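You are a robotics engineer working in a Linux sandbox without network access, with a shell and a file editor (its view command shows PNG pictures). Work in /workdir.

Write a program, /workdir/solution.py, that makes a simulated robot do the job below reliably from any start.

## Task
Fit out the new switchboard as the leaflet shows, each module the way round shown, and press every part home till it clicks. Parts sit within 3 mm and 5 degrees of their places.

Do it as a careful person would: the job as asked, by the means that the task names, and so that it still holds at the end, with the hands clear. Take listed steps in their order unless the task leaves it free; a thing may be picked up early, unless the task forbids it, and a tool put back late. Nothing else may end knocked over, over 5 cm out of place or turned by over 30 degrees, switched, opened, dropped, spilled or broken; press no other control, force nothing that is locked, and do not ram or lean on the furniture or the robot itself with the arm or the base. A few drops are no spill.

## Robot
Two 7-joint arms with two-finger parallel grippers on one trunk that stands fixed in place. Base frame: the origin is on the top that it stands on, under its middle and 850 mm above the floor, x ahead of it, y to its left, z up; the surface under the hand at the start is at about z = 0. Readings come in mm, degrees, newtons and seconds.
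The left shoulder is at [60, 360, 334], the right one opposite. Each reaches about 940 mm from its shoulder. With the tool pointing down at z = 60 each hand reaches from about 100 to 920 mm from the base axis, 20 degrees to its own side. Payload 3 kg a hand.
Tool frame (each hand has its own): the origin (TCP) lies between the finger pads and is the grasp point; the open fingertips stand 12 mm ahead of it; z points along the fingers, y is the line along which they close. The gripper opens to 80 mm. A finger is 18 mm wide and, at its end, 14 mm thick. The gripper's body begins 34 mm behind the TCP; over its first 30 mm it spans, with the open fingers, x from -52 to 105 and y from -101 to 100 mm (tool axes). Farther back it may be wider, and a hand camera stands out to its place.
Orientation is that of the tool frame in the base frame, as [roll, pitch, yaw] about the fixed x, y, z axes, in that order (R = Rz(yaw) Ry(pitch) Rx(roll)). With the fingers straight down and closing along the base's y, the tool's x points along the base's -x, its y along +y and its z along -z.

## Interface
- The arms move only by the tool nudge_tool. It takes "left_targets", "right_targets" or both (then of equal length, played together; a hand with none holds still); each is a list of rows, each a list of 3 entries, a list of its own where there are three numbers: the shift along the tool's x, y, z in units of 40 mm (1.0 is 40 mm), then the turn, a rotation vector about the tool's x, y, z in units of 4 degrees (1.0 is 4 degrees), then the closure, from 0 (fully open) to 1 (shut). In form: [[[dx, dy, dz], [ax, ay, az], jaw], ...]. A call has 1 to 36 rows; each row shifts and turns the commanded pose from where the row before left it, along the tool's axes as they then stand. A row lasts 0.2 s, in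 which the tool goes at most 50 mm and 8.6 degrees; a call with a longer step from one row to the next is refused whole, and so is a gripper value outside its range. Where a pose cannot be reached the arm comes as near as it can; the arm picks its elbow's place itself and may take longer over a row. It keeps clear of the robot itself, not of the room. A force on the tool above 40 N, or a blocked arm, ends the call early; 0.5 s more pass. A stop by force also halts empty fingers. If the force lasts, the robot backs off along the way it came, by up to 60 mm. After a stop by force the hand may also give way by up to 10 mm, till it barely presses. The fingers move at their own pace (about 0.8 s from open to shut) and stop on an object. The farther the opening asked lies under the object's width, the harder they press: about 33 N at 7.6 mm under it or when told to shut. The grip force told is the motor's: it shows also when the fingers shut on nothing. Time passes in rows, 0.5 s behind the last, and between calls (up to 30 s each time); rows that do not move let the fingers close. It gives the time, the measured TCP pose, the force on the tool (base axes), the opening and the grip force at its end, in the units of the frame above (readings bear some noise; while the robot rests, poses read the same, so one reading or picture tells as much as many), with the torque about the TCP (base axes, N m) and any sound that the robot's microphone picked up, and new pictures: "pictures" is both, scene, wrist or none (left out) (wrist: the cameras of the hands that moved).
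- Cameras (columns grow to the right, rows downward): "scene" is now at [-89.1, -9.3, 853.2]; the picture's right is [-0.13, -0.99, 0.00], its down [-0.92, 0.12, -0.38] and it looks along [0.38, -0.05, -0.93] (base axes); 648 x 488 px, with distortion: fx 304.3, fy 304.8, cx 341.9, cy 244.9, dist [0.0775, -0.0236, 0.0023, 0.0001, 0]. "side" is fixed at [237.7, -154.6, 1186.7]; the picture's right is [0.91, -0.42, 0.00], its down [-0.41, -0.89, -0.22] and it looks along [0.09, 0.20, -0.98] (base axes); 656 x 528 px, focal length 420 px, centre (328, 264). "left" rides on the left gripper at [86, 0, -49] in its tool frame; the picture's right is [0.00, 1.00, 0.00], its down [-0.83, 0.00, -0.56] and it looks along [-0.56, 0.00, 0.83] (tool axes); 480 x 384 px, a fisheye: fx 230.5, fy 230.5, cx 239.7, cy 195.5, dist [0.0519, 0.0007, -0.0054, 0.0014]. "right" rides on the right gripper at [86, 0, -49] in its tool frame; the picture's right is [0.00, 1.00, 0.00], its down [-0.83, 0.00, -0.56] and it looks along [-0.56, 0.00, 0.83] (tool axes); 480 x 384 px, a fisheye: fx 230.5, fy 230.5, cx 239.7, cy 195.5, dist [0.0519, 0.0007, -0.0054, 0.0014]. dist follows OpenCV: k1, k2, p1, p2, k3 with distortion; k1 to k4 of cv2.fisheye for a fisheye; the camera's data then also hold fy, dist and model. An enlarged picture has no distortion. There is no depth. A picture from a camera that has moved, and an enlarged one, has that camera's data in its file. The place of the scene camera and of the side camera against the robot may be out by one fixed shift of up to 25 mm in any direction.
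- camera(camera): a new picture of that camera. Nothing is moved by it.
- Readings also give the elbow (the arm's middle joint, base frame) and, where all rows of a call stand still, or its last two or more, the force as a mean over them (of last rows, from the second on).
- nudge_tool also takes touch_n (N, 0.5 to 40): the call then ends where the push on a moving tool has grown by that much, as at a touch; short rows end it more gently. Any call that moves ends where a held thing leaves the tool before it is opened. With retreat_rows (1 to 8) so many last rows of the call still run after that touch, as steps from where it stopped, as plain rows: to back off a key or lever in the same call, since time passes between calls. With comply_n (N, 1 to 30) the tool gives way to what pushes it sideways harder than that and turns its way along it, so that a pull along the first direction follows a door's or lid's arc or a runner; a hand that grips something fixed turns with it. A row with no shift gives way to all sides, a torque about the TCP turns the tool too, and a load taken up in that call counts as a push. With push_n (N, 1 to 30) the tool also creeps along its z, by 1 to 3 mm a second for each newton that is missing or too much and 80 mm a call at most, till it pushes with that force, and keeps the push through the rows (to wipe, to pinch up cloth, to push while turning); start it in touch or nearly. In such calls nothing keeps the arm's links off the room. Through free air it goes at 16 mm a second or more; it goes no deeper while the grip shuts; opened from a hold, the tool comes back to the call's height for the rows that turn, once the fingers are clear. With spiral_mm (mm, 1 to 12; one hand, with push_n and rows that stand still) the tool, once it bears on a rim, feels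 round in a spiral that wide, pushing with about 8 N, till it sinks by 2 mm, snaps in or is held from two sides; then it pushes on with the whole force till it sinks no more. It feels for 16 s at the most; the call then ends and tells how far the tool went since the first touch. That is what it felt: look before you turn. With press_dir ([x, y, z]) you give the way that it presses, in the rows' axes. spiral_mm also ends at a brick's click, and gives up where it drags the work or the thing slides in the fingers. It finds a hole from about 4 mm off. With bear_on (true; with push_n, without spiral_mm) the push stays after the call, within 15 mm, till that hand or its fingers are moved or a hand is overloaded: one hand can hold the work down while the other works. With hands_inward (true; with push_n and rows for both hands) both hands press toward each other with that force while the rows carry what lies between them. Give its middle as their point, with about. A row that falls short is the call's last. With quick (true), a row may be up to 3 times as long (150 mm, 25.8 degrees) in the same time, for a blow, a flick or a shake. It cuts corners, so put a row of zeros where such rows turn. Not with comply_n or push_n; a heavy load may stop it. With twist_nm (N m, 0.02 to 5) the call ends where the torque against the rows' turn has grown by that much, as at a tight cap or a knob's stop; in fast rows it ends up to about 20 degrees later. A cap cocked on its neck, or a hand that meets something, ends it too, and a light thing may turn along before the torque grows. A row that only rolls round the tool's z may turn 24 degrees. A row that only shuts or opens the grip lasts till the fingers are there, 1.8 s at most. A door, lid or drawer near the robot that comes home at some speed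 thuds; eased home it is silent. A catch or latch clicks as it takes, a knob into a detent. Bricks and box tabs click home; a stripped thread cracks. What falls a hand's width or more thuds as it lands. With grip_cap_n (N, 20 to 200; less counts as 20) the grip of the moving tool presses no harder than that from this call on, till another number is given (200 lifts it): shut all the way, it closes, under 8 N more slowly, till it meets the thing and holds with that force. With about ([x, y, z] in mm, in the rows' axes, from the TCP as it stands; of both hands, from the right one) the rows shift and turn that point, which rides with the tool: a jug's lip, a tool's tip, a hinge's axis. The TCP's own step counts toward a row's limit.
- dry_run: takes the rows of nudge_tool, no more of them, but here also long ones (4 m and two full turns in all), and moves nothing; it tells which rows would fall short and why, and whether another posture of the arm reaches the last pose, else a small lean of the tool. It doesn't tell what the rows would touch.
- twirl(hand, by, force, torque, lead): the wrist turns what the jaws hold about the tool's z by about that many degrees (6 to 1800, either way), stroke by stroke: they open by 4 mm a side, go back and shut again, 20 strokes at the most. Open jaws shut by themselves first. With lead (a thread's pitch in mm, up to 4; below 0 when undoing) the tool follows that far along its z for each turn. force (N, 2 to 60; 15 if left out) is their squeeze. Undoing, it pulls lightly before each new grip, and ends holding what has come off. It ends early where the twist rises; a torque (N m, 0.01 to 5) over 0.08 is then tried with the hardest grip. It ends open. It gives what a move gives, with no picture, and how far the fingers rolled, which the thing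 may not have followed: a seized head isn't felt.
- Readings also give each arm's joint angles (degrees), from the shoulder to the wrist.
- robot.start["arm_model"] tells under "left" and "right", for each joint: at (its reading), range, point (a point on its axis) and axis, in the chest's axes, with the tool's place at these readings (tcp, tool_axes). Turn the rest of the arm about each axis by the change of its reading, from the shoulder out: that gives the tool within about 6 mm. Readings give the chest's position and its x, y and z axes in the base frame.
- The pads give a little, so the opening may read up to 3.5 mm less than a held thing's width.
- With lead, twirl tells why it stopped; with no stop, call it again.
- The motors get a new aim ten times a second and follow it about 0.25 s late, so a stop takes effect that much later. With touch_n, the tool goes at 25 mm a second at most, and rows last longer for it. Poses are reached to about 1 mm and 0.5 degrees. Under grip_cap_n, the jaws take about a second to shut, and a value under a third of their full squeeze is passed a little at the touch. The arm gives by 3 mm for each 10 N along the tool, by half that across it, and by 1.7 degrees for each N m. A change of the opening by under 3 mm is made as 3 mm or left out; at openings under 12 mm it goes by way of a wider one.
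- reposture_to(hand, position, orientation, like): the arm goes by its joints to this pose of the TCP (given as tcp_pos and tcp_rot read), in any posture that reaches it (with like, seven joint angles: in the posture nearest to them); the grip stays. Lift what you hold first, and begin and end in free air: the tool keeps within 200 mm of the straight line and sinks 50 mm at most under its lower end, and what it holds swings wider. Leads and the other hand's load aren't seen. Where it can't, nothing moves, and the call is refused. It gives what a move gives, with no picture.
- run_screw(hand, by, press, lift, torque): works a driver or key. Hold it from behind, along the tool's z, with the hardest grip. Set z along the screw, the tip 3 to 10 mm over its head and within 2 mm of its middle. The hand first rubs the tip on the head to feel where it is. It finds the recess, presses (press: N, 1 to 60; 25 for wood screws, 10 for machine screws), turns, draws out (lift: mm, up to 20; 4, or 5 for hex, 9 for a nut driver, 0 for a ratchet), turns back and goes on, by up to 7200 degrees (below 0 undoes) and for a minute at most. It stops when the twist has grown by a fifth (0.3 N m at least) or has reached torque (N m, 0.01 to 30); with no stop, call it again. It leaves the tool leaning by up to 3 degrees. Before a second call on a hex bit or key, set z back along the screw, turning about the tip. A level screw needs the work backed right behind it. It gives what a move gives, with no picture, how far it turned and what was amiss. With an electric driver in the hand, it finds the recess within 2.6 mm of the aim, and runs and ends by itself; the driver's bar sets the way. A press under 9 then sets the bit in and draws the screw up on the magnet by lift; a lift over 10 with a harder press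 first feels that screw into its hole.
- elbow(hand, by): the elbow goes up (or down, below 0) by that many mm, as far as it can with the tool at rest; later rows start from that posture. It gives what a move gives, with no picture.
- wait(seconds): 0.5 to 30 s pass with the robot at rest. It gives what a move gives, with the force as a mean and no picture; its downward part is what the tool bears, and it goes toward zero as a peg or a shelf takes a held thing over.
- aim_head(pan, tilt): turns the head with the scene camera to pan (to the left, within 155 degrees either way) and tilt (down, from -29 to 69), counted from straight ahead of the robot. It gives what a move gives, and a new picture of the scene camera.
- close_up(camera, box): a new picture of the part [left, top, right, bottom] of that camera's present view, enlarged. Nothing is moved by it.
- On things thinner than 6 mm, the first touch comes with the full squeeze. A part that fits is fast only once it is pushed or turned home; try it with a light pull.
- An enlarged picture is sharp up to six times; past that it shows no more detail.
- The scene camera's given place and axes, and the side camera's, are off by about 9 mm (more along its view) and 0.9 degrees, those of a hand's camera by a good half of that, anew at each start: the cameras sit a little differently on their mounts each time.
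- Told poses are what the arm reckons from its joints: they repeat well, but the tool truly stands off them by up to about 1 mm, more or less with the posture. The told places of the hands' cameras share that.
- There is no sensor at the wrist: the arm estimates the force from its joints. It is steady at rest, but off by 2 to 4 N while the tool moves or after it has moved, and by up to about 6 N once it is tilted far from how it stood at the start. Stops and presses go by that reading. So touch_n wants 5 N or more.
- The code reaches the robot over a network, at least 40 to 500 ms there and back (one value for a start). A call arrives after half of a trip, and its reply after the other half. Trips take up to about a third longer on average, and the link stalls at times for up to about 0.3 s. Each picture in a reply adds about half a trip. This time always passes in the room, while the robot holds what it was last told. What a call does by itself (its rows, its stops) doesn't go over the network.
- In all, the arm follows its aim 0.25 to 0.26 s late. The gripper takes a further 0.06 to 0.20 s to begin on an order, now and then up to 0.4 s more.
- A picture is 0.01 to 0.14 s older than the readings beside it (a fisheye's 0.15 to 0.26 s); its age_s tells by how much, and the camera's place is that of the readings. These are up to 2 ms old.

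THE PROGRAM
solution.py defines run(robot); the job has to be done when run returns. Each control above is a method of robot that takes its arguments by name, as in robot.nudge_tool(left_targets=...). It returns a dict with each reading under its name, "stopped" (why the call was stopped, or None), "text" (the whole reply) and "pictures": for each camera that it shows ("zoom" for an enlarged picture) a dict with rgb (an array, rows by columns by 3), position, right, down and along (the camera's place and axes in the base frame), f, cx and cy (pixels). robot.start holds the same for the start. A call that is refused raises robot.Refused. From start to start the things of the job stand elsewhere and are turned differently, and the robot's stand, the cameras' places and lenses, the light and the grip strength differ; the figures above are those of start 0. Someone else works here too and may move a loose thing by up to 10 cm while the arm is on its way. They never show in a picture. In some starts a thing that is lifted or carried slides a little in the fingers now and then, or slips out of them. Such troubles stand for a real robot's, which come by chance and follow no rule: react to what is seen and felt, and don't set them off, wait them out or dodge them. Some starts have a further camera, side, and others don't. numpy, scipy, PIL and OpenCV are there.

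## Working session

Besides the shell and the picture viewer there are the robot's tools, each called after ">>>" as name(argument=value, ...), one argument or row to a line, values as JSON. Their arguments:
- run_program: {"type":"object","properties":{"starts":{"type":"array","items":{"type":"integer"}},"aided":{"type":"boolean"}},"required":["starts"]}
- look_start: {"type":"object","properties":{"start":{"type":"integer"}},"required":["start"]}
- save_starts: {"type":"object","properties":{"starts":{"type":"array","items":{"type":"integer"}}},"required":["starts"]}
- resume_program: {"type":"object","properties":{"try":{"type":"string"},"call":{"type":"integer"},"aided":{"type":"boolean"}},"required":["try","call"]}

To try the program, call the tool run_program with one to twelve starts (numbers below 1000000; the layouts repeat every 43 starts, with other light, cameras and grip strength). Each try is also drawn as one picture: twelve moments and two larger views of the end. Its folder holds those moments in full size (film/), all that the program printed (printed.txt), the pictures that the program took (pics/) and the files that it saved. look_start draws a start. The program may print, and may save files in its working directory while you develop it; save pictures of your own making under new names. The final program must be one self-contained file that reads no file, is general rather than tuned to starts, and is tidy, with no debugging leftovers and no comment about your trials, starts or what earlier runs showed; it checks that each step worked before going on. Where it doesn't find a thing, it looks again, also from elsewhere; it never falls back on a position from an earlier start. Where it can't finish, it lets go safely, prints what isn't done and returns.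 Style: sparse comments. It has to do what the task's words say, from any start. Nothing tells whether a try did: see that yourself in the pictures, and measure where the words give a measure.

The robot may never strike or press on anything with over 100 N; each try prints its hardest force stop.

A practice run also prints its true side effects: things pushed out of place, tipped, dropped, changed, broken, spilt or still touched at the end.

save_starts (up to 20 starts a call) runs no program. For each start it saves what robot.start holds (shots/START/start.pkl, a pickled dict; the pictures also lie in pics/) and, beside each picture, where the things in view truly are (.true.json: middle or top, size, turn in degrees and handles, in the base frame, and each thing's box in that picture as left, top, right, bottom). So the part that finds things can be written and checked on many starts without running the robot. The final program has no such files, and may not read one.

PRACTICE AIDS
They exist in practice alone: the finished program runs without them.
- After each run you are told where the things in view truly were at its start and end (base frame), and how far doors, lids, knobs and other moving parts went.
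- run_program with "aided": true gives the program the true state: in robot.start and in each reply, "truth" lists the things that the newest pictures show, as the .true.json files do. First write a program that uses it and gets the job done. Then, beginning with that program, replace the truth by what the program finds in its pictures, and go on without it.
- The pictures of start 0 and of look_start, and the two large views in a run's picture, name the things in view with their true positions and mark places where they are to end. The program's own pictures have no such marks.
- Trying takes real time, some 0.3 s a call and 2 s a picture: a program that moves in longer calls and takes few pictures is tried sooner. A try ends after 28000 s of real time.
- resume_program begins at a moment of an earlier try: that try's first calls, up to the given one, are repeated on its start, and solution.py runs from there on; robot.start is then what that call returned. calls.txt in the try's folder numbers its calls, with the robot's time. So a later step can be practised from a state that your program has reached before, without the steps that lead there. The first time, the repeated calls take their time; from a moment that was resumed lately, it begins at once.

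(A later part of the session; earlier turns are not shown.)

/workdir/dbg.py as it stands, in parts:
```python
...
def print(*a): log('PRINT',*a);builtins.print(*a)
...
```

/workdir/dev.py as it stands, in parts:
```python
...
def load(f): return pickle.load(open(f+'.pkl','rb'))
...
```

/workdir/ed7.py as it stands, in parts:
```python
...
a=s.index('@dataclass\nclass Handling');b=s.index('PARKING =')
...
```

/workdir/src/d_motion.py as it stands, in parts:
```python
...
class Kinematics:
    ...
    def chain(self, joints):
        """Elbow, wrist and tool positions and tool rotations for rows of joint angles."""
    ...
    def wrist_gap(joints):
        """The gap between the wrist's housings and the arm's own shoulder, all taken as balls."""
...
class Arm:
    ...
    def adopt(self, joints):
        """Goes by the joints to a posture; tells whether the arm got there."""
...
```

```bash
cd /workdir && sed -n 330,620p src/e_job.py; cat t74.py
```

```text
    def take(self, kind, place, hold):
        """From above a part: grips it and lifts it."""
        arm, width = self.arm, grip_width(kind, hold)
        tool = place @ hold @ flat(0, (0, 1.3, -1.3)[self.misses % 3], 0)
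        hover = at_height(tool, arm.aim[2, 3])
        play = 7 if is_over(self.case, place) else np.clip(self.finger_room(kind, place, hold), 4, 12)
        arm.nudge(hover, opening=width + play)
        arm.nudge()
        self.misses += 1
        self.barred.append(tool)
        short = self.lower(tool, SHAPES[kind].top + FINGER_REACH + 3 - hold[2, 3])
        if short > (5.5 if kind in FALLEN else 2.5):
            arm.nudge(hover)
            raise Trouble(f'the fingers met something beside the {kind}')
        if short > 2.5:
            arm.nudge(shifted(tool, (0, 0, short + 1)))
        arm.nudge(opening=0)
        log('  gripped', arm.reading('width'), arm.reading('gripper_force'))
        if abs(arm.reading('width') - width + 1) > (7 if kind in FALLEN else 2.5):
            arm.nudge(opening=width + 6)
            arm.nudge(hover)
            raise Trouble(f'the {kind} is not between the fingers')
        self.seen = [other for other in self.seen if apart(other.place, place) > 10]
        self.released, self.misses, self.barred = None, 0, []
        slide = np.linalg.inv(arm.tool) @ place @ upright(hold)
        slide[1, 3] = 0
        arm.held = Load(kind, place, upright(hold), slide, float(arm.reading('width')))
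        arm.nudge(unrolled(hover), pace=6)

    def bare_ground(self):
        """The plainest place on the counter beyond the tray, with room for the hand behind it."""
        view = self.overlook((360, self.tray_end + 200, 130))
        patch = np.stack(np.meshgrid(np.arange(-90, 90, 3), np.arange(-50, 130, 3), 0), -1)[:, :, 0]

        def clutter(place):
            colours = np.log(cv2.GaussianBlur(view.sample(view.project(patch + place)), (0, 0), 2) + 15)
            return np.percentile(norm(colours - np.median(colours, (0, 1))), 97)

        return min(((x, self.tray_end + y, COUNTER) for x in (345, 375) for y in (100, 140, 180, 220)), key=clutter)

    def stand_up(self, part, hold):
        """Sets a fallen part down on bare ground, turned toward upright as far as the hand can lean."""
        arm, shape, kind = self.arm, SHAPES[part.kind], FALLEN[part.kind][0]
        tilt = tilt_of(part.place @ shape.attitude)
        aside = 0 if tilt > 165 else yaw_of(hold)
        x, y, z = self.bare_ground()
        self.reach(self.hover(part, hold))
        self.take(part.kind, part.place, hold)
        above = pointing_down((x, y, CARRY_HEIGHT), aside - 90)
        tool = pointing_down((x, y, z), aside - 90, min(tilt, STEEPEST_LEAN) if abs(aside) < 45 else 0)
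        lowest = apply(tool @ arm.held.place, shape.edges)[..., 2].min()
        log('stand up', part.kind, round(tilt), x, round(y), round(aside), round(lowest, 1))
        arm.travel(above)
        arm.nudge(at_height(tool, CARRY_HEIGHT))
        self.lower(at_height(tool, max(-lowest - 0.5, LEANING_HEIGHT * (lean_of(tool) > 50))), 12)
        self.release()
        self.lose_sight(kind, y)
        self.seen.append(Sighting(kind, flat(x, y, z, yaw_of(above)), FAIR, 0))
        arm.nudge(at_height(arm.aim, CARRY_HEIGHT))
        arm.nudge(above, opening=80)

    def fetch(self, kind, seat):
        for _ in range(5):
            part, hold = self.approach(kind, seat)
            if part.kind == kind:
                self.take(kind, self.way_round(part), hold)
                return
            self.stand_up(part, hold)
        raise Trouble(f'the {kind} does not stay upright')

    # ---- putting it in

    def track_case(self, view, blockers):
        span = 8 if self.case_rough else 5
        case, borne = fit(view, self.board, self.case, [span, span, 0, 0, 0, 1.5], [3, 3, 0, 0, 0, 1], blockers)
        log('case', twist_between(self.case, case)[[0, 1, 5]], round(borne.mean(), 2))
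        # The slots repeat, so a case that has been moved may still seem to fit a little way off.
        if borne.mean() < 0.4 or not self.case_rough and apart(case, self.case) > 2.5:
            self.case_lost = True
            raise Trouble('the case is not where it was')
        self.case, self.case_rough = case, False

    def sight_seat(self, seat):
        """From above the seat: how the held part hangs, and where the seat is."""
        arm, load = self.arm, self.arm.held
        shape = joined([(load.kind, np.linalg.inv(load.hold))])
        view = arm.look(np.vstack([corners(load.kind, arm.tool @ load.place),
                                   square(*(self.case @ seat)[:2, 3], 50, 36)]))
        held, borne = fit(view, shape, arm.tool @ load.slide, [3, 1, 6, 0, 0, 0], [2, 0.7, 3, 0.4, 0.4, 0.5])
        tipped, better = fit(view, shape, arm.tool @ load.slide, [6, 1, 6, 0, 9, 0], [2, 0.7, 3, 0.4, 3, 0.5])
        if better.mean() > borne.mean() + 0.15:
            held, borne = tipped, better
        log('held', twist_between(arm.tool, held), round(borne.mean(), 2), round(better.mean(), 2))
        if borne.mean() < GOOD:
            self.put_back()
            raise Trouble(f'the {load.kind} has shifted in the fingers')
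        load.slide = np.linalg.inv(arm.tool) @ held
        self.track_case(view, [shape.solid(held)])
        show(view, [(shape, held), (self.board, self.case)])

    def release(self):
        arm, load = self.arm, self.arm.held
        arm.held = None
        arm.nudge(opening=grip_width(load.kind, load.hold) + 7)
        arm.nudge(shifted(arm.aim, (0, 0, 25)), pace=6)

    def put_back(self):
        arm, load = self.arm, self.arm.held
        tool = load.origin @ np.linalg.inv(load.place)
        arm.travel(unrolled(shifted(tool, (0, 0, 30))))
        arm.nudge(shifted(tool, (0, 0, 30)))
        self.lower(shifted(tool, (0, 0, -1)), 12)
        self.release()
        if is_over(self.case, load.origin) and load.kind not in FALLEN:
            self.released = load
        else:
            self.seen.append(Sighting(load.kind, load.origin, GOOD, 0))

    def insert(self, kind, seat):
        """Lets go of the held part once it has gone some way into its seat."""
        arm, load, way = self.arm, self.arm.held, HANDLING[kind]
        lift = self.board.top + 5 - seat[2, 3]

        def goal(above, aside=(0, 0)):
            return self.case @ seat @ flat(*aside, above) @ np.linalg.inv(load.place)

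        if not self.attempt(arm.travel, unrolled(goal(lift))):
            if arm.held:
                self.barred.append(load.origin @ load.hold)
                self.put_back()
            raise Trouble(f'the {kind} has not come to its seat')
        checkpoint(self, 'over')
        for aside in (0, 0), (0, 0), (1.3, 0), (-1.3, 0), (0, 1.3), (0, -1.3):
            for _ in range(3):
                self.sight_seat(seat)
                off = apart(goal(lift), arm.tool)
                arm.nudge(goal(lift))
                if off < 2:
                    break
            floor = way.floor + 2 * (load.hold[0, 3] < 0)
            depth = max(-1, floor - apply(goal(0), FINGERTIPS)[:, 2].min())
            arm.clicked = False
            reached = depth + self.lower(goal(depth, aside), max(way.entry + 3 - depth, 3))
            log('  reached', round(reached, 1), 'of', round(depth, 1))
            if way.let_go < reached < way.entry + 3 and not floor:
                arm.nudge(push_n=9, spiral_mm=3)
                reached = arm.tool[2, 3] - goal(0)[2, 3]
                arm.aim = arm.tool
                log('  spiral', round(reached, 1), arm.tool[:3, 3] - goal(0)[:3, 3])
            if reached < max(way.let_go, depth + 1.2):
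                self.released = load
                self.release()
                return
            arm.nudge(goal(lift, aside), pace=6)
        if way is CAP and not load.reversed:
            load.hold, load.origin = flat(0, 0, 0, 180) @ load.hold, load.origin @ flat(0, 0, 0, 180)
            load.reversed = True
        else:
            self.put_back()
        raise Trouble(f'the {kind} does not go in')

    def inspect(self, kind, seat):
        """Looks whether the part that was let go stands in its seat, and the case in its place."""
        arm, shape, way = self.arm, SHAPES[kind], HANDLING[kind]
        hover = self.case @ seat @ flat(0, 0, way.entry + 20) @ self.released.hold
        if norm(arm.tool[:3, 3] - hover[:3, 3]) > 25:
            arm.travel(hover)
        view = arm.look(np.vstack([corners(kind, self.case @ seat), square(*(self.case @ seat)[:2, 3], 45, 40)]))
        halfway = self.case @ seat @ flat(0, 0, way.entry / 2)
        place, borne = fit(view, shape, halfway, [3, 3, way.entry / 2 + 2, 0, 0, 0],
                           [1, 1, 5, 1, 1, 0 if kind == 'knob' else 1], [self.board.solid(self.case)])
        log('inspect', twist_between(self.case @ seat, place), round(borne.mean(), 2))
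        show(view, [(shape, place)])
        if kind in SMALL_PARTS or borne.mean() < CLEAR:
            self.track_case(view, [shape.solid(place)])
        return borne.mean() > FAIR

    def press(self, kind, seat, most):
        """Presses a part down with growing force till it clicks; gives how far over its seat it stayed."""
        arm, way = self.arm, HANDLING[kind]
        home = self.case @ seat @ way.spot @ pointing_down((0, 0, FINGER_REACH), yaw_of(self.released.hold))
        hover = shifted(home, (0, 0, way.entry + 6))
        above = at_height(home, max(hover[2, 3], arm.aim[2, 3]))
        if arm.nudge(above, opening=way.spread):
            arm.travel(upright(above))
        arm.nudge(hover)
        rest = arm.reading('wrist_force')[2]
        self.lower(shifted(home, (0, 0, -2)), way.entry)
        trace = []
        rubs = [4.5, 3.5, 2.5] if kind == COVER else []
        for _ in range(24):
            trace.append('%.1f/%.0f' % (arm.tool[2, 3] - home[2, 3], arm.reading('wrist_force')[2] - rest))
            clicked, force = arm.clicked, arm.reading('wrist_force')[2] - rest
            if force > (22 if clicked else most) or arm.tool[2, 3] < home[2, 3] - 3:
                break
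            if rubs and force > 7 and arm.tool[2, 3] > home[2, 3] + 3:
                # The cover lies on the modules' heads; slid about, it drops over them.
                trace.append('RUB')
                arm.rub(rubs.pop())
            elif arm.nudge(shifted(arm.aim, (0, 0, -1.5))) or clicked:
                break
        log('  press', *trace, 'CLICK' if arm.clicked else 'NO CLICK')
        proud = arm.tool[2, 3] - home[2, 3]
        arm.nudge(shifted(hover, (0, 0, 10)), pace=8)
        arm.nudge(upright(arm.aim), opening=80)
        return proud

    def install(self, kind, seat):
        if self.case_lost or self.tray_yaw is None:
            self.use('left')
            if self.case_lost:
                self.find_case()
            if self.tray_yaw is None:
                self.read_tray()
        self.use('right' if kind == COVER else 'left')
        if self.arm.held and self.arm.held.kind in FALLEN:
            self.put_back()
        if not self.released:
            if not self.arm.held:
                self.fetch(kind, seat)
            self.insert(kind, seat)
        checkpoint(self, 'placed')
        seen = self.inspect(kind, seat)
        proud = self.press(kind, seat, 30 if seen else 8)
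        if proud < -2.5:
            self.lose_sight(kind, self.case[1, 3])
            raise Trouble(f'the {kind} is not in its seat')
        stuck = HANDLING[kind].entry - 3
        if not self.arm.clicked and (proud < stuck or not seen):
            proud = self.press(kind, seat, 32)
        if proud > stuck and kind == COVER:
            self.lose_sight(kind, self.case[1, 3])
        elif proud > stuck:
            self.take(kind, self.case @ seat @ flat(0, 0, proud), self.released.hold)
        if proud > 2.5 or not self.arm.clicked:
            raise Trouble(f'the {kind} has not clicked home')
        self.released = None
        self.fitted.append((kind, seat))
        self.board = assembly(self.fitted)

    def back_off(self, kind, seat):
        arm = self.arm
        if arm and arm.lost:
            place = arm.tool @ arm.lost.place
            if arm.lost.kind == kind and apart(place, self.case @ seat) < 4:
                self.released = arm.lost
            self.lose_sight(kind, place[1, 3])
            arm.lost = None
        if arm:
            clear = 95 if self.case is not None and is_over(self.case, arm.tool) else 70
            arm.nudge(unrolled(at_height(arm.tool, max(clear, arm.tool[2, 3]))), pace=8)
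            if not arm.held:
                arm.nudge(opening=80)

    def attempt(self, action, *arguments):
        try:
            action(*arguments)
            return True
        except (Trouble, self.robot.Refused) as trouble:
            print(f'{action.__name__}: {trouble}')
            return False

    def run(self):
        for kind, seat in STEPS[len(self.fitted):]:
            checkpoint(self, kind)
            self.plan_searches(kind)
            for _ in range(9):
                if self.attempt(self.install, kind, seat):
                    break
                self.attempt(self.back_off, kind, seat)
            else:
                break
        for arm in self.arms.values():
            if arm.held:
                self.attempt(self.use, arm.side)
                self.attempt(self.put_back)
        if self.arm:
            self.attempt(self.arm.travel, PARKING[self.arm.side])
        undone = [kind for kind, _ in STEPS[len(self.fitted):]]
        print('Not fitted: ' + ', '.join(undone) if undone else 'Every part has clicked home.')


def run(robot):
    Job(robot).run()
exec(open('t71.py').read().split("k=K['left']")[0])
X=np.vstack([A,Rf]);y=np.r_[np.zeros(len(A)),np.ones(len(Rf))];q0,q1,got=X[:,1:8],X[:,8:15],X[:,15:22]
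flip=q0[:,1]*q1[:,1]<0;d1=np.abs(q1[:,0]-q0[:,0])
for name,m in [('flip d1>45',flip&(d1>45)),('flip d1 25-45',flip&(d1>25)&(d1<=45)),('flip d1<25',flip&(d1<=25)),('noflip d1>45',~flip&(d1>45)),('noflip 25-45',~flip&(d1>25)&(d1<=45)),('noflip <25',~flip&(d1<=25))]:
    for nm,w in ('q6<-15',q0[:,5]<-15),('q6 -15..0',(q0[:,5]>=-15)&(q0[:,5]<0)),('q6>0',q0[:,5]>=0):
        print(name,nm,int((m&w).sum()),int(y[m&w].sum()),end=' | ')
    print()
m=flip&(d1>45)&(q0[:,5]<-10)&(y==0)
for a,b,c in list(zip(q0[m],q1[m],got[m]))[:14]: print(a.round().astype(int),b.round().astype(int),c.round().astype(int))
```

```bash
cd /workdir && cat lg.py | head -30; grep -n -i -B3 -A3 "REFUSED" runs/054*start35/printed.txt | cut -c1-260 | tail -90
```

```text
import sys,re
# compact log: lg.py run [from] [to]
L=open(f'/workdir/runs/{sys.argv[1]}/log.txt').read().split('\n')
def squeeze(l):
    return re.sub(r'(\[v(\d+)\] )(\[v\d+\] )*(\[v(\d+)\] )',r'[v\2-\5] ',l)
for l in L[int(sys.argv[2]) if len(sys.argv)>2 else 0:int(sys.argv[3]) if len(sys.argv)>3 else None]:
    l=squeeze(l)
    if re.search(r'^  (lower|gripped|reached|--|press)|^case|REFUSED|heard: snap|held \[|inspect|calib|find case|^\[v005',l) and 'all' not in sys.argv: continue
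    print(l[:170])
```

```bash
cd /workdir && cat dbg.py final.py build.sh; cat t71.py | head -30
```

```text
import pickle, traceback, builtins, time as _time
np.set_printoptions(precision=2,suppress=True,linewidth=200,legacy='1.25')
_View=View.__init__
_n=[0];_calls=[0]
_log=open('log.txt','w');_jl=open('joints.txt','w');_al=open('adopt.txt','w')
def log(*a): builtins.print(*a,file=_log,flush=True)
def print(*a): log('PRINT',*a);builtins.print(*a)
def _init(self,picture,told,mount,blockers):
    _View(self,picture,told,mount,blockers);_n[0]+=1;self.n=_n[0]
    p=dict(picture);p.update(told=told,mount=mount.copy(),blockers=blockers);self.picture=p;self.canvas=np.asarray(p['rgb'])[:,:,::-1].copy()
    pickle.dump(p,open('v%03d.pkl'%self.n,'wb'));_log.write('[v%03d] '%self.n)
    cv2.imwrite('v%03d.jpg'%self.n,self.canvas)
View.__init__=_init
def show(v,items):
    im=v.canvas
    for shape,T in items:
        c=Contour(v,shape,T,1,[s2.solid(T2) for s2,T2 in items if s2 is not shape])
        if not c.count: continue
        w=c.nearest(c.moves(T),.45)[1]**2
        for e,wi in zip(v.project(apply(T,shape.edges[c.shown])),w):
            m=e.mean(0);e=m+(e-m)*.5
            cv2.line(im,tuple((e[0]*16).astype(int)),tuple((e[1]*16).astype(int)),(0,255,0) if wi>.4 else (255,0,255),1,cv2.LINE_AA,4)
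    cv2.imwrite('v%03d.jpg'%v.n,im)
def note_reply(arm,stopped):
    q=arm.reading('joint angles')
    if q[3]>150 and arm.tool[2,3]<90: builtins.print(_calls[0],arm.tool[:3,3].round(),round(lean_of(arm.tool)),q.round(),'gap',arm.kinematics.wrist_gap(q[None]).round(),stopped and stopped[:60],file=_jl,flush=True)
    h=[l for l in arm.reply['text'].split('\n') if 'heard' in l]
    if h or (stopped and 'the force' not in stopped[:45]): log('   !',_calls[0],arm.tool[:3,3].round(),'w',arm.reading('width'),h,stopped)
def _plain(x):
    if isinstance(x,(Sighting,Load)): return (type(x).__name__,dict(x.__dict__))
    return x
def _back(x):
    return globals()[x[0]](**x[1]) if isinstance(x,tuple) and x and x[0] in('Sighting','Load') else x
def checkpoint(job,name):
    log('=====' if name in SHAPES else '  --',name,'t',(job.arm or job.arms['left']).reply['time'],'call',_calls[0])
    d={k:v for k,v in job.__dict__.items() if k not in('robot','arms','arm','board')}
    d['seen']=[_plain(s) for s in job.seen];d['released']=_plain(job.released)
    arms={s:{k:_plain(v) for k,v in a.__dict__.items() if k not in('robot','kinematics')} for s,a in job.arms.items()}
    pickle.dump((d,arms,job.arm and job.arm.side),open('state%d.pk'%_calls[0],'wb'))
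def restore(robot,f):
    d,arms,side=pickle.load(open('/workdir/runs/'+f+'.pk','rb'))
    job=Job.__new__(Job);job.__dict__.update(d);job.seen=[_back(s) for s in job.seen];job.robot=robot;job.arms={};job.released=_back(d.get('released'));job.__dict__.setdefault('misses',0);job.__dict__.setdefault('dropped',{});job.__dict__.setdefault('tray_end',460);job.__dict__.setdefault('case_lost',False)
    for s,v in arms.items():
        a=job.arms[s]=Arm.__new__(Arm);a.__dict__.update({k:_back(x) for k,x in v.items()});a.robot=robot;a.__dict__.setdefault('lost',None);a.kinematics=Kinematics(robot.start,s);a.reply=robot.start
    job.arm=job.arms.get(side);job.board=assembly(job.fitted);_calls[0]=int(f.split('state')[1])
    return job
class _Counting:
    def __init__(s,r): s._r=r;s._q={};s.start=r.start;s.Refused=r.Refused
    def __getattr__(s,n):
        def f(**k):
            _calls[0]+=1
            try: r=getattr(s._r,n)(**k)
            except s.Refused as e:
                if n=='reposture_to': _al.write(repr((_calls[0],k['hand'],list(s._q.get(k['hand'],[])),k['like'],None,str(e)))+'\n');_al.flush()
                raise
            if n=='reposture_to': _al.write(repr((_calls[0],k['hand'],list(s._q.get(k['hand'],[])),k['like'],list(r[k['hand']+'_joint angles']),r['stopped']))+'\n');_al.flush()
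            for h in ('left','right'):
                if h+'_joint angles' in r: s._q[h]=r[h+'_joint angles']
            if r.get('stopped') and 'force' in r['stopped'] and 'as much as was asked' not in r['stopped']: log('   ! FORCE',_calls[0],r['stopped'][:200])
            return r
        return f
_run=run
def run(robot):
    try: _run(_Counting(robot))
    except Exception as e:
        log(traceback.format_exc());builtins.print('EXC',repr(e))
    log('END calls',_calls[0])
import re,ast,sys,subprocess
s=''.join(open(f'/workdir/src/{f}.py').read() for f in ('a_head','b_shapes','c_vision','d_motion','e_job'))
out=[l for l in s.split('\n') if not re.match(r'\s*(log\(|show\(|note_reply\(|checkpoint\(|trace\b)',l)]
s='\n'.join(out)
s=re.sub(r'\n+(# -{20})',r'\n\n\n\1',s).rstrip('\n')+'\n'
s=re.sub(r'\n{4,}','\n\n\n',s)
open('/workdir/solution.py','w').write(s)
tree=ast.parse(s)
import builtins
names=[n for n in ast.walk(tree) if isinstance(n,ast.Name)]
loads={n.id for n in names if isinstance(n.ctx,ast.Load)};stores={n.id for n in names if isinstance(n.ctx,ast.Store)}
defs={n.name for n in ast.walk(tree) if isinstance(n,(ast.FunctionDef,ast.ClassDef))}
args={a.arg for a in ast.walk(tree) if isinstance(a,ast.arg)}
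imports={(a.asname or a.name) for n in ast.walk(tree) if isinstance(n,(ast.Import,ast.ImportFrom)) for a in n.names}
exc={n.name for n in ast.walk(tree) if isinstance(n,ast.ExceptHandler)}
attrs={n.attr for n in ast.walk(tree) if isinstance(n,ast.Attribute) and isinstance(n.ctx,ast.Load)}
print('undefined',loads-stores-defs-args-imports-exc-set(dir(builtins)))
print('unused',(stores|defs|imports)-loads-attrs-{'_','run','__init__'})
print('unused attrs',{n.attr for n in ast.walk(tree) if isinstance(n,ast.Attribute) and isinstance(n.ctx,ast.Store)}-attrs)
for f in ast.walk(tree):
    if isinstance(f,ast.FunctionDef):
        ns=[n for n in ast.walk(f) if isinstance(n,ast.Name)]
        u=({n.id for n in ns if isinstance(n.ctx,ast.Store)}|{a.arg for a in f.args.args})-{n.id for n in ns if isinstance(n.ctx,ast.Load)}-{'_','self'}
        if u: print('unused in',f.name,u)
print(len(s.split('\n')),'lines; longest',max(map(len,s.split('\n'))),'; over 125:',sum(len(l)>125 for l in s.split('\n')))
#!/bin/bash
cd /workdir; cat src/a_head.py src/b_shapes.py src/c_vision.py src/d_motion.py "$@" > solution.py; python3 -m py_compile solution.py
from dev import *
exec(open('src/d_motion.py').read())
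start=pickle.load(open('shots/0/start.pkl','rb'));K={s:Kinematics(start,s) for s in('left','right')}
A,Rf=[],[]
for f in glob.glob('runs/0[45]*/adopt.txt'):
    for l in open(f):
        n,h,q0,like,q1,s=eval(l)
        if q0: (A if q1 else Rf).append((h=='right',*q0,*like,*(q1 or like)))
A,Rf=np.array(A),np.array(Rf);print(len(A),len(Rf))
k=K['left']
for name,X in ('acc',A),('ref',Rf):
    g=k.wrist_gap(X[:,8:15]);print(name,np.histogram(g,[0,5,10,15,20,30,40,60,100,1000])[0])
g=k.wrist_gap(Rf[:,8:15])
for r,gi in list(zip(Rf,g))[::5]: print(int(r[0]),r[1:8].round().astype(int),r[8:15].round().astype(int),round(gi))
```

```bash
cd /workdir && python3 - <<'E'
import numpy as np
for l in open('runs/054_start35/adopt.txt'):
    n,h,q0,like,q1,s=eval(l)
    if h=='right': print(n,np.round(q0).astype(int),np.round(like).astype(int),None if q1 is None else np.round(q1).astype(int),(s or '')[:150])
E
```

```text
1 [] [ 14 -22   0 140   0  62  26] [ 14 -22   0 140   0  62  26] 
2 [ 14 -22   0 140   0  62  26] [ -7 -39   2 150   1  69  18] [ -7 -39   2 150   2  69  18] 
3 [ -7 -39   2 150   2  69  18] [-29 -45   0 151   0  74   6] [-29 -45  -1 151  -1  74   6] 
4 [-29 -45  -1 151  -1  74   6] [-44 -40  -4 145  -3  75  -2] [-44 -40  -5 145  -3  74  -2] 
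446 [-43 -40  -5 146  -4  74  -1] [-32 -56   1 162   0  73  16] [-32 -56   0 163   0  73  16] 
447 [-32 -56   0 163   0  73  16] [-32 -66  21 171  19  74  22] [-30 -66  19 171  18  74  23] 
448 [-30 -66  19 171  18  74  23] [-32 -78  49 173  48  83  26] [-34 -80  50 173  49  84  25] 
449 [-34 -80  50 173  49  84  25] [ -8 -51  52 171  47  57  56] [ -8 -50  52 171  47  56  57] 
450 [ -8 -50  52 171  47  56  57] [-11 -28  66 162  44  38  74] [-10 -27  65 162  42  38  75] 
451 [-10 -27  65 162  42  38  75] [-29 -19  88 156  38  31  84] [-29 -18  88 156  38  31  84] 
452 [-29 -18  88 156  38  31  84] [-37 -16  96 154  35  29  88] [-37 -16  96 154  35  29  88] 
453 [-37 -16  96 154  35  29  88] [ 17 -20  46 168  29  30  34] [ 17 -20  46 168  30  30  34] 
454 [ 17 -20  46 168  30  30  34] [ 21 -22  42 169  29  31  28] [ 20 -22  44 169  30  31  27] 
456 [ 20 -22  44 169  30  31  27] [  0 -33  70 170  57  37  80] [ -1 -34  71 170  59  38  79] 
457 [ -1 -34  71 170  59  38  79] [ -1 -33  71 171  60  37  96] [ -2 -35  73 171  61  38  96] 
459 [ -2 -35  73 171  61  38  96] [  1 -37  76 173  77  33  96] [  2 -35  74 173  75  32  97] 
460 [  2 -35  74 173  75  32  97] [  5 -29  79 173 118  18  72] [  5 -29  79 173 117  17  73] 
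461 [  5 -29  79 173 117  17  73] [  9 -13  66 166 136   5  70] [ 10 -13  66 166 135   5  71] 
462 [ 10 -13  66 166 135   5  71] [ 14   9  53 150 154 -19  74] [ 11   9  56 150 151 -19  77] 
463 [ 11   9  56 150 151 -19  77] [ 19  16  48 144 153 -28  82] [ 19  16  48 144 153 -28  82] 
465 [ 19  16  48 144 153 -28  82] [ 12   3  58 155 146  -9  76] [ 17   2  53 155 148  -9  73] 
466 [ 17   2  53 155 148  -9  73] [ -7 -13  84 163 132   6  62] [ -8 -13  84 163 132   7  62] 
467 [ -8 -13  84 163 132   7  62] [ -8 -26  88 167  94  20  66] [ -8 -27  88 167  94  20  66] 
468 [ -8 -27  88 167  94  20  66] [-14 -14  77 162  34  25   8] [-13 -14  76 162  34  25   8] 
469 [-13 -14  76 162  34  25   8] [-10  -6  68 160  14  23 -48] [ -7  -5  64 160  13  23 -48] 
470 [ -7  -5  64 160  13  23 -48] [ -22   -3   76  157    6   23 -102] [ -12   -2   65  158    4   23 -101] 
471 [ -12   -2   65  158    4   23 -101] [ -20    1   72  156   -2   24 -126] [ -12    1   64  156   -2   24 -126] 
472 [ -12    1   64  156   -2   24 -126] [  12   -8   39  161   11   25 -140] [  13   -8   38  161   11   25 -139] 
473 [  13   -8   38  161   11   25 -139] [  42  -17   -4  169   -2   29 -140] [  42  -17   -5  169   -3   29 -140] 
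474 [  42  -17   -5  169   -3   29 -140] [  50  -34  -35  173  -30   40 -136] [  50  -34  -34  173  -29   40 -136] 
475 [  50  -34  -34  173  -29   40 -136] [  28  -46  -38  172  -34   53 -158] [  28  -46  -38  172  -34   53 -158] 
476 [  28  -46  -38  172  -34   53 -158] [  24  -46  -36  171  -32   53 -162] [  25  -46  -36  171  -32   53 -162] 
478 [  25  -46  -36  171  -32   53 -162] [  53  -39  -42  173  -36   44 -134] [  52  -38  -41  173  -36   44 -134] 
479 [  52  -38  -41  173  -36   44 -134] [ 102    0  -49  156    1   24 -128] [  90    0  -37  156    1   24 -128] 
480 [  90    0  -37  156    1   24 -128] [  57   -3   -7  160   -1   23 -110] [  64   -3  -15  160   -2   22 -109] 
481 [  64   -3  -15  160   -2   22 -109] [   2  -10   49  166   20   22 -100] [   3  -10   48  166   20   22 -100] 
482 [   3  -10   48  166   20   22 -100] [ -14  -25   74  170   68   23 -108] [ -11  -22   70  171   65   21 -106] 
483 [ -11  -22   70  171   65   21 -106] [ -14  -27   79  172  120   16 -134] [ -15  -27   79  172  120   16 -134] 
484 [ -15  -27   79  172  120   16 -134] [  -3  -15   55  170  138    5 -140] [  -5  -16   57  171  138    6 -138] 
485 [  -5  -16   57  171  138    6 -138] [   3  -14   29  171  157    2 -140] [   2  -15   31  172  155    2 -136] 
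486 [   2  -15   31  172  155    2 -136] [ -3  -9   6 169 153  -6 -90] [ -2 -10   7 169 148  -6 -82] 
487 [ -2 -10   7 169 148  -6 -82] [-15  -7   5 166 156  -6 -76] [-11  -8   2 167 153  -6 -73] 
488 [-11  -8   2 167 153  -6 -73] [-33  -5  23 166 156  -3 -76] [-34  -5  23 166 160  -3 -80] 
489 [-34  -5  23 166 160  -3 -80] [-56   4  45 161 155 -10 -78] [-46   4  32 160 162 -10 -88] 
490 [-46   4  32 160 162 -10 -88] [-54  13  42 156 148 -17 -72] [-55  13  44 156 147 -17 -71] 
498 [-57  14  46 156 146 -17 -69] [-65   8  49 154 163 -21 -90] [-67   8  51 154 162 -21 -89] 
499 [-67   8  51 154 162 -21 -89] [-12  -8   0 166 161  -7 -84] None it found no way there; nothing moved
500 [-67   8  51 154 162 -21 -89] [ -8  -9   2 168 147  -7 -64] None it found no way there; nothing moved
501 [-67   8  51 154 162 -21 -89] [-84  10  69 150 160 -28 -88] [-85  10  70 150 160 -28 -88] 
502 [-85  10  70 150 160 -28 -88] [-29 -14  25 168 142  -2 -56] None it found no way there; nothing moved
503 [-85  10  70 150 160 -28 -88] [-78  10  61 145 163 -31 -92] [-78  10  62 145 163 -31 -92] 
504 [-78  10  62 145 163 -31 -92] [-28 -18  23 168 160   2 -76] None it found no way there; nothing moved
505 [-78  10  62 145 163 -31 -92] [ 16  -6 -31 154 163 -16 -90] None it found no way there; nothing moved
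515 [-81  11  65 146 161 -31 -90] [-93  12  81 156 151 -25 -76] [-94  13  83 156 149 -25 -74] 
516 [-94  13  83 156 149 -25 -74] [-57  14  46 156 145 -17 -68] [-60  14  49 157 142 -17 -65] 
517 [-60  14  49 157 142 -17 -65] [-46  15  35 156 143 -14 -66] [-51  15  42 158 136 -15 -58] 
523 [-46  16  36 157 137 -14 -58] [-78  13  66 156 146 -22 -70] [-78  13  66 156 147 -22 -71] 
524 [-78  13  66 156 147 -22 -71] [-89  13  81 157 148 -24 -70] [-89  13  80 157 148 -24 -70] 
525 [-89  13  80 157 148 -24 -70] [-63  11  82 157 152 -24 -54] [-63  11  83 157 152 -24 -54] 
526 [-63  11  83 157 152 -24 -54] [-26  10  72 151 149 -20 -36] [-28  10  75 152 146 -20 -32] 
527 [-28  10  75 152 146 -20 -32] [-22  -9  82 160 133   2  -4] [-22  -9  82 160 131   2  -2] 
528 [-22  -9  82 160 131   2  -2] [-27 -22  95 160 112  13  26] [-27 -22  95 160 111  13  27] 
529 [-27 -22  95 160 111  13  27] [-29 -23  93 158  60  24  70] [-29 -22  93 158  60  24  70] 
530 [-29 -22  93 158  60  24  70] [-36 -21  96 153  43  32  82] [-36 -22  96 153  43  32  82] 
531 [-36 -22  96 153  43  32  82] [-11 -32  65 164  47  42  70] [-11 -32  65 164  47  42  70] 
532 [-11 -32  65 164  47  42  70] [-11 -56  53 172  49  61  52] [-10 -54  51 172  47  60  53] 
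533 [-10 -54  51 172  47  60  53] [-32 -78  49 173  48  83  26] [-33 -79  49 173  48  84  25] 
534 [-33 -79  49 173  48  84  25] [-32 -66  21 171  19  75  22] [-34 -67  22 171  21  75  21] 
535 [-34 -67  22 171  21  75  21] [-36 -54   2 161   2  74  12] [-36 -54   1 161   1  74  12] 
536 [-36 -54   1 161   1  74  12] [-48 -40  -1 145  -1  75  -4] [-48 -40  -1 145  -1  75  -4] 
```

```bash
cd /workdir && cat > t75.py <<'E'
from dev import *
exec(open('src/d_motion.py').read())
start=pickle.load(open('shots/0/start.pkl','rb'));K={s:Kinematics(start,s) for s in('left','right')}
import collections
for f in sorted(glob.glob('runs/0[45]*/adopt.txt')):
    L=[eval(l) for l in open(f)]
    R=[l for l in L if l[4] is None and l[2]]
    if R:
        print(f.split('/')[1],len(L),len(R),collections.Counter((r[1],r[5][:30]) for r in R))
        for n,h,q0,like,_,s in R[:3]:
            k=K[h];a,b=k.chain(np.array([q0,like]))[2]
            print('    ',n,h,np.round(q0).astype(int),np.round(like).astype(int),a.round(),b.round(),k.wrist_gap(np.linspace(q0,like,9)).min().round())
E
python3 t75.py | cut -c1-200
```

```text
040_start45 223 1 Counter({('left', 'it found no way there; nothing'): 1})
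     144 left [  32   -9    9  169  155   -5 -114] [  22  -10   20  172  160   -1 -118] [261. 253. 110.] [238. 265.  96.] 36.0
040_start50 283 4 Counter({('left', 'it found no way there; nothing'): 4})
     55 left [ 18   1  55 167  59  -6 109] [ 82  10 -10 153  23   1  92] [246.  52. 111.] [240. -66. 110.] 70.0
     56 left [ 18   1  55 167  59  -6 109] [ 67   5  -2 154  15  18 114] [246.  52. 111.] [242. -19. 110.] 70.0
     201 left [-19  -6 103 165  96  -5  77] [-15 -22  97 160  41  21 100] [221.  82. 110.] [202.  11. 110.] 58.0
040_start54 527 5 Counter({('left', 'it found no way there; nothing'): 5})
     191 left [ -46   26   99  167  122  -31 -199] [-49   6  89 160 163 -21 102] [229. 233. 110.] [235. 246. 110.] 9.0
     321 left [ 10   2  57 166  71  -6 -74] [ 70  11  -4 153  14   0 -60] [282.  86. 109.] [268. -58. 110.] 74.0
     558 left [  97    1  -61  164  -89   -7 -133] [ 114   -9  -71  170  -31    3 -184] [250.  83. 110.] [261.  74. 113.] 3.0
040_start59 182 3 Counter({('left', 'it found no way there; nothing'): 3})
     408 left [-16 -38  57 172  50  43 -80] [-52 -70  70 173  67  73 -44] [318. 228. 157.] [328. 358. 179.] 25.0
     409 left [-16 -38  57 172  50  43 -80] [-48 -75  73 172  71  77 -56] [318. 228. 157.] [325. 329. 174.] 23.0
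     410 left [-16 -38  57 172  50  43 -80] [-45 -69  70 173  68  71 -54] [318. 228. 157.] [325. 329. 174.] 23.0
040_start62 474 6 Counter({('left', 'it found no way there; nothing'): 5, ('right', 'it found no way there; nothing'): 1})
     58 left [ -86   28  101  168  122  -32 -200] [-87   6  95 160 163 -22 104] [268. 366. 113.] [270. 354. 114.] 7.0
     199 left [-58 -43  47 171  41  50  54] [-49 -68  69 173  67  71   0] [335. 465. 196.] [326. 347. 176.] 24.0
     342 left [-10  -7  64 162 139  -4 -84] [   1   -6   62  165   93    1 -110] [296. 191. 118.] [300. 124. 121.] 55.0
041_start50 561 6 Counter({('left', 'it found no way there; nothing'): 6})
     573 left [ -53  -46   49  173   45   50 -206] [ -50  -72   72  173   69   74 -194] [331. 436. 188.] [325. 348. 173.] 22.0
     574 left [ -53  -46   49  173   45   50 -206] [ -55  -68   69  173   66   71 -202] [331. 436. 188.] [327. 378. 178.] 25.0
     575 left [ -53  -46   49  173   45   50 -206] [ -54  -73   72  173   70   76 -188] [331. 436. 188.] [326. 363. 176.] 23.0
042_start46 271 2 Counter({('left', 'it found no way there; nothing'): 2})
     45 left [ -5   7  41 160 164 -16  52] [ 26  -9  16 171 161  -2  62] [238. 255.  86.] [238. 255.  99.] 40.0
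     398 left [ 34   2  36 167  40  -6  59] [ 81   6 -13 156   5  11  84] [248.  37. 110.] [231. -35. 110.] 93.0
042_start51 312 1 Counter({('left', 'it found no way there; nothing'): 1})
     51 left [ 58   2  22 166  42  -5  44] [ 74  12   3 150  -6   2   2] [192.   4. 110.] [ 160. -116.  110.] 119.0
042_start55 384 18 Counter({('left', 'it found no way there; nothing'): 18})
     154 left [  24    1   53  166   65   -6 -104] [  75   10   -3  155    6    0 -126] [224.  44. 111.] [212. -73. 110.] 74.0
     299 left [  80   16  -74  154 -145  -26   95] [   3   -5   -6  164 -150   -6  104] [306. 288. 111.] [313. 316. 110.] 73.0
     459 left [-35  12  75 157 149 -26   2] [-39   8  78 163 154 -17 -30] [260. 251. 110.] [232. 267.  92.] 11.0
042_start60 327 7 Counter({('left', 'it found no way there; nothing'): 7})
     54 left [ 38   1  33 165  70  -6 109] [ 86  12 -16 150  33   3  92] [262.  65. 110.] [264. -69. 110.] 107.0
     55 left [ 38   1  33 165  70  -6 109] [ 79  10 -13 150  15  12 110] [262.  65. 110.] [264. -56. 110.] 107.0
     105 left [123   5 -45 164  86  -8  80] [130  18 -55 152  28   9 104] [255.  76. 110.] [247. -55. 110.] 99.0
042_start63 320 4 Counter({('left', 'it found no way there; nothing'): 4})
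     168 left [ 32   2  51 166  64  -6 -12] [ 83   6  -7 158   4   8  24] [193.  28. 110.] [169. -41.  99.] 77.0
     230 left [  32  -10   18  172  151   -3 -100] [  27  -10   21  173  159   -1 -110] [239. 241. 103.] [228. 249.  96.] 36.0
     296 left [ 51  -8   8 167 145  -6  66] [ 82  -5 -14 169 100  -7  32] [238. 191. 112.] [260. 142. 116.] 76.0
043_start101 273 4 Counter({('left', 'it found no way there; nothing'): 4})
     51 left [ 53  -6   8 166 142  -6  61] [ 76  -5  -7 170  95  -6  38] [240. 179. 112.] [259. 138. 116.] 86.0
     199 left [ -9  15  60 148 151 -28 -19] [-13  -9  76 161 139   2 -58] [264. 167. 115.] [278. 125. 118.] 54.0
     388 left [-14  -4  69 162 137 -10 -17] [-14  -7  79 164 105  -1 -52] [290. 203. 115.] [297. 134. 120.] 51.0
043_start104 304 14 Counter({('right', 'it found no way there; nothing'): 12, ('left', 'it found no way there; nothing'): 2})
     36 left [  66   -6   -4  170  102   -6 -111] [  26   -9   13  170  159   -3 -120] [279. 171. 116.] [251. 261. 103.] 47.0
     154 left [ 28   1  45 168  44  -6 -56] [ 74  14  -2 148   5   3 -82] [233.  35. 110.] [ 225. -110.  110.] 78.0
     510 right [-54  11  45 148 161 -25 -90] [  1  -5 -10 160 162 -10 -88] [ 322. -433.  111.] [ 322. -433.  122.] 94.0
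043_start86 312 4 Counter({('left', 'it found no way there; nothing'): 4})
     50 left [ 56  -6   4 166 140  -6  60] [ 74  -5  -6 169 101  -6  40] [248. 184. 112.] [262. 147. 115.] 89.0
     214 left [-17   9  70 152 148 -19 -34] [-20  -9  83 160 134   3 -72] [271. 160. 115.] [284. 116. 119.] 57.0
     431 left [-16  -4  69 162 138 -10 -20] [-12  -6  76 164 107  -3 -56] [291. 209. 116.] [297. 138. 120.] 49.0
043_start87 265 2 Counter({('left', 'it found no way there; nothing'): 1, ('right', 'it found no way there; nothing'): 1})
     143 left [ -4  -2  76 166  86  -3 -33] [ 37   1  29 168  35  -6 -58] [259.  92. 111.] [267.  48. 110.] 57.0
     493 right [-70   9  67 150 162 -28 -85] [-11 -12  13 165 157  -4 -74] [ 320. -400.  130.] [ 332. -402.  136.] 78.0
043_start88 302 8 Counter({('left', 'it found no way there; nothing'): 7, ('right', 'it found no way there; nothing'): 1})
     200 left [-15  -6  67 163 139  -9 -23] [ -4  -3  66 162 111  -5 -72] [294. 225. 116.] [299. 137. 120.] 45.0
     246 left [ 14  -6   5 165 146  -6  22] [ 58  -7  -5 171  96  -7 -34] [313. 338. 111.] [309. 211. 117.] 85.0
     247 left [ 14  -6   5 165 146  -6  22] [ 59 -16 -38 171 136   1 -18] [313. 338. 111.] [301. 287. 111.] 12.0
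043_start90 286 4 Counter({('left', 'it found no way there; nothing'): 3, ('right', 'it found no way there; nothing'): 1})
     225 left [ -38    4   56  162  146   -9 -139] [  14   -8   11  168  147   -5 -132] [297. 338.  85.] [296. 323. 110.] 53.0
     289 left [ 34 -10  -2 167 151  -8 -56] [ 12 -10  17 172 161  -2 -38] [289. 284. 122.] [257. 300.  98.] 39.0
     441 left [  25    2   35  167   46   -6 -172] [  56    7    1  154    0   11 -180] [305.  82. 109.] [305.  -6. 110.] 96.0
043_start91 345 1 Counter({('left', 'it found no way there; nothing'): 1})
     718 left [  21    2   39  165   62   -5 -123] [  65   14   -2  145    2   14 -132] [315.  98. 110.] [282. -74. 102.] 98.0
043_start93 331 4 Counter({('right', 'it found no way there; nothing'): 3, ('left', 'it found no way there; nothing'): 1})
     213 left [-18  -6 102 165  96  -5  76] [-15 -23  97 159  42  22  98] [221.  82. 110.] [202.  10. 110.] 58.0
     513 right [-67   9  68 152 162 -26 -70] [-10 -13  17 166 159  -2 -60] [ 314. -379.  125.] [ 326. -379.  131.] 67.0
     514 right [-67   9  68 152 162 -26 -70] [-14 -14  26 169 146  -1 -40] [ 314. -379.  125.] [ 326. -379.  132.] 64.0
043_start96 316 20 Counter({('left', 'it found no way there; nothing'): 17, ('right', 'it found no way there; nothing'): 3})
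     39 left [  29  -10   14  171  154   -3 -111] [  24  -10   17  172  159   -2 -118] [251. 256. 104.] [242. 261.  99.] 40.0
     43 left [ -40    7   79  163  154  -17 -116] [ -10    9   51  163  148  -13 -108] [232. 266.  93.] [233. 266.  73.] 10.0
     44 left [ -40    7   79  163  154  -17 -116] [-26  11  72 167 130 -14 -86] [232. 266.  93.] [233. 266.  73.] 10.0
043_start99 300 4 Counter({('left', 'it found no way there; nothing'): 4})
     153 left [ 10   1  58 166  63  -6 -19] [ 67  10  -5 153  12   0   4] [271.  73. 110.] [297. -41. 110.] 67.0
     200 left [-20  -2  78 161 135 -11 -11] [-16  -2  81 162  98  -5 -64] [284. 185. 116.] [295. 109. 121.] 48.0
     251 left [106  -2 -42 166  94  -6 -81] [ 115    5  -45  162   70   -1 -118] [285. 136. 110.] [274.  52. 110.] 79.0
046_start30 316 4 Counter({('left', 'it found no way there; nothing'): 4})
     106 left [ 14   1  55 167  51  -6  -9] [ 70   9  -4 156  12  -1  12] [263.  59. 110.] [266. -43. 110.] 67.0
     200 left [-16  -3  73 161 135 -11 -11] [-16  -5  82 163 102  -3 -58] [287. 191. 116.] [295. 119. 120.] 52.0
     250 left [ 23  -6   3 165 148  -6  42] [ 61  -6  -5 171  93  -6   8] [306. 306. 111.] [305. 196. 117.] 83.0
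046_start33 325 5 Counter({('right', 'it found no way there; nothing'): 3, ('left', 'it found no way there; nothing'): 2})
     51 left [ 22   1  57 166  75  -6  81] [ 79   7  -5 159  19  -2  80] [228.  56. 110.] [213. -45. 110.] 74.0
     150 left [  36    2   41  166   52   -6 -103] [  75    8   -3  157    7   -1 -120] [216.  28. 110.] [208. -59. 110.] 88.0
     504 right [-50  11  42 150 161 -23 -79] [  0  -5  -6 162 161  -8 -76] [ 313. -425.  101.] [ 313. -425.  115.] 90.0
046_start35 288 7 Counter({('right', 'it found no way there; nothing'): 5, ('left', 'it found no way there; nothing'): 2})
     47 left [-12   8  52 160 157 -17  62] [ 31  -9  14 171 159  -3  66] [239. 246.  87.] [239. 247. 101.] 45.0
     53 left [ 42   2  34 166  56  -6 111] [ 78  18  -3 140   6   6  78] [229.  35. 109.] [ 209. -155.  110.] 101.0
     506 right [-65   8  48 154 163 -21 -91] [-13  -8   1 166 161  -7 -84] [ 281. -447.  102.] [ 282. -447.  116.] 69.0
046_start36 319 5 Counter({('left', 'it found no way there; nothing'): 5})
     50 left [ -4  10  63 151 148 -19  18] [-16 -12  85 162 131   5 -30] [252. 133. 113.] [267. 107. 116.] 53.0
     109 left [ 46   2  22 166  43  -5 -18] [ 71   9  -8 150   5  13  -2] [266.  41. 110.] [275. -46. 110.] 121.0
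     321 left [ -7  14  43 145 158 -27  55] [-21  -7  69 161 149   2  20] [313. 214. 110.] [311. 185. 112.] 46.0
046_start39 327 9 Counter({('left', 'it found no way there; nothing'): 9})
     51 left [-15  10  67 151 149 -20 -70] [ -19  -10   83  161  132    3 -106] [277. 158. 116.] [286. 119. 119.] 57.0
     157 left [ 49  -7   8 167 143  -6  54] [ 62  -6   6 170 101  -5  16] [245. 196. 112.] [262. 152. 115.] 78.0
     265 left [ 33  -5  -1 164 144  -7  27] [ 75  -6 -20 171  87  -8 -14] [312. 284. 112.] [309. 193. 117.] 81.0
050_start35 97 1 Counter({('right', 'it found no way there; nothing'): 1})
     618 right [  52  -12  -12  164 -157   -4  -80] [  97   11  -52  147 -162  -28  -68] [ 238. -142.  140.] [ 238. -142.  126.] 84.0
052_start35 192 2 Counter({('left', 'it found no way there; nothing'): 2})
     793 left [ 18   2  40 166  50  -6 -88] [  69   20   -2  129    2   31 -106] [319.  97. 109.] [ 271. -137.  110.] 90.0
     794 left [ 18   2  40 166  50  -6 -88] [ 40  17  23 137  -9  29 -88] [319.  97. 109.] [280. -93. 110.] 90.0
054_start110 300 9 Counter({('left', 'it found no way there; nothing'): 5, ('right', 'it found no way there; nothing'): 4})
     260 left [  58    2  -26  166  -56   -5 -100] [ 45   7   5 159 -16  -2 -72] [315.  97. 110.] [314.   9. 110.] 71.0
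     300 left [ 74   2 -25 166 -48  -5  16] [ 65   7   2 159 -10  -2  46] [244.  35. 110.] [212. -45. 110.] 79.0
     435 left [ 27   2  37 166  57  -6  -1] [ 63  13   0 144   1  15 -42] [298.  84. 110.] [290. -78. 110.] 97.0
054_start111 344 4 Counter({('right', 'it found no way there; nothing'): 3, ('left', 'it found no way there; nothing'): 1})
     251 left [ 85   1 -24 164  80  -4 -94] [  96    7  -31  159   58    0 -136] [311. 119. 109.] [310.  39. 110.] 124.0
     500 right [-64   9  56 153 160 -23 -80] [ -3  -8  -2 164 162  -9 -78] [ 299. -420.  109.] [ 300. -419.  121.] 77.0
     502 right [-76   9  68 151 161 -27 -82] [-21 -13  20 167 153  -2 -64] [ 310. -422.  127.] [ 320. -425.  133.] 69.0
054_start112 277 4 Counter({('left', 'it found no way there; nothing'): 2, ('right', 'it found no way there; nothing'): 2})
     40 left [  6 -16  42 172 146   3 -73] [ 13 -12   6 171 154  -6 -42] [284. 245. 118.] [274. 342. 114.] 46.0
     205 left [-42  -4 117 165  90  -6  82] [-40 -20 114 154  32  19 104] [259.  93. 110.] [246. -10. 100.] 73.0
     496 right [-62   9  68 152 162 -26 -87] [ -5 -13  16 167 158  -2 -76] [ 314. -357.  125.] [ 325. -357.  131.] 67.0
054_start113 289 1 Counter({('right', 'it found no way there; nothing'): 1})
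     517 right [ -85    8   54  148  161  -21 -110] [ -42   -7   14  159  158   -5 -102] [ 304. -545.  125.] [ 304. -545.  137.] 108.0
054_start17 294 15 Counter({('right', 'it found no way there; nothing'): 8, ('left', 'it found no way there; nothing'): 7})
     53 left [ 38   2  34 165  70  -5 108] [ 86  12 -16 150  33   3  92] [260.  65. 110.] [265. -69. 110.] 108.0
     54 left [ 38   2  34 165  70  -5 108] [ 79  10 -13 150  15  12 110] [260.  65. 110.] [264. -56. 110.] 108.0
     104 left [108   4 -31 163  88  -9  77] [129  18 -54 152  28   9 104] [255.  75. 110.] [247. -56. 110.] 117.0
054_start30 302 6 Counter({('left', 'it found no way there; nothing'): 6})
     105 left [ 26   1  45 166  70  -6 -23] [ 72   9  -6 156  16  -1  10] [263.  74. 110.] [266. -42. 110.] 86.0
     107 left [ 81   4  -6 166  66 -13 -15] [109  10 -41 153  27  11   4] [263.  62. 110.] [266. -31. 110.] 134.0
     158 left [124   2 -49 164  78  -3 -25] [119  22 -49 142  37  28  -2] [247.  57. 110.] [254. -61.  92.] 94.0
054_start35 247 6 Counter({('right', 'it found no way there; nothing'): 5, ('left', 'it found no way there; nothing'): 1})
     51 left [ 37   2  38 166  57  -5 109] [ 78  18  -3 140   6   6  78] [231.  35. 110.] [ 209. -155.  110.] 96.0
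     499 right [-67   8  51 154 162 -21 -89] [-12  -8   0 166 161  -7 -84] [ 282. -447.  102.] [ 282. -447.  116.] 70.0
     500 right [-67   8  51 154 162 -21 -89] [ -8  -9   2 168 147  -7 -64] [ 282. -447.  102.] [ 282. -447.  116.] 69.0
054_start96 329 24 Counter({('left', 'it found no way there; nothing'): 18, ('right', 'it found no way there; nothing'): 6})
     39 left [  28  -10   16  171  153   -3 -109] [  24  -10   17  172  159   -2 -118] [251. 257. 104.] [242. 261.  99.] 40.0
     43 left [ -40    8   79  163  153  -18 -115] [ -11    9   51  163  147  -13 -108] [233. 266.  93.] [233. 266.  73.] 12.0
     44 left [ -40    8   79  163  153  -18 -115] [-26  12  72 167 130 -14 -86] [233. 266.  93.] [233. 266.  73.] 12.0
```

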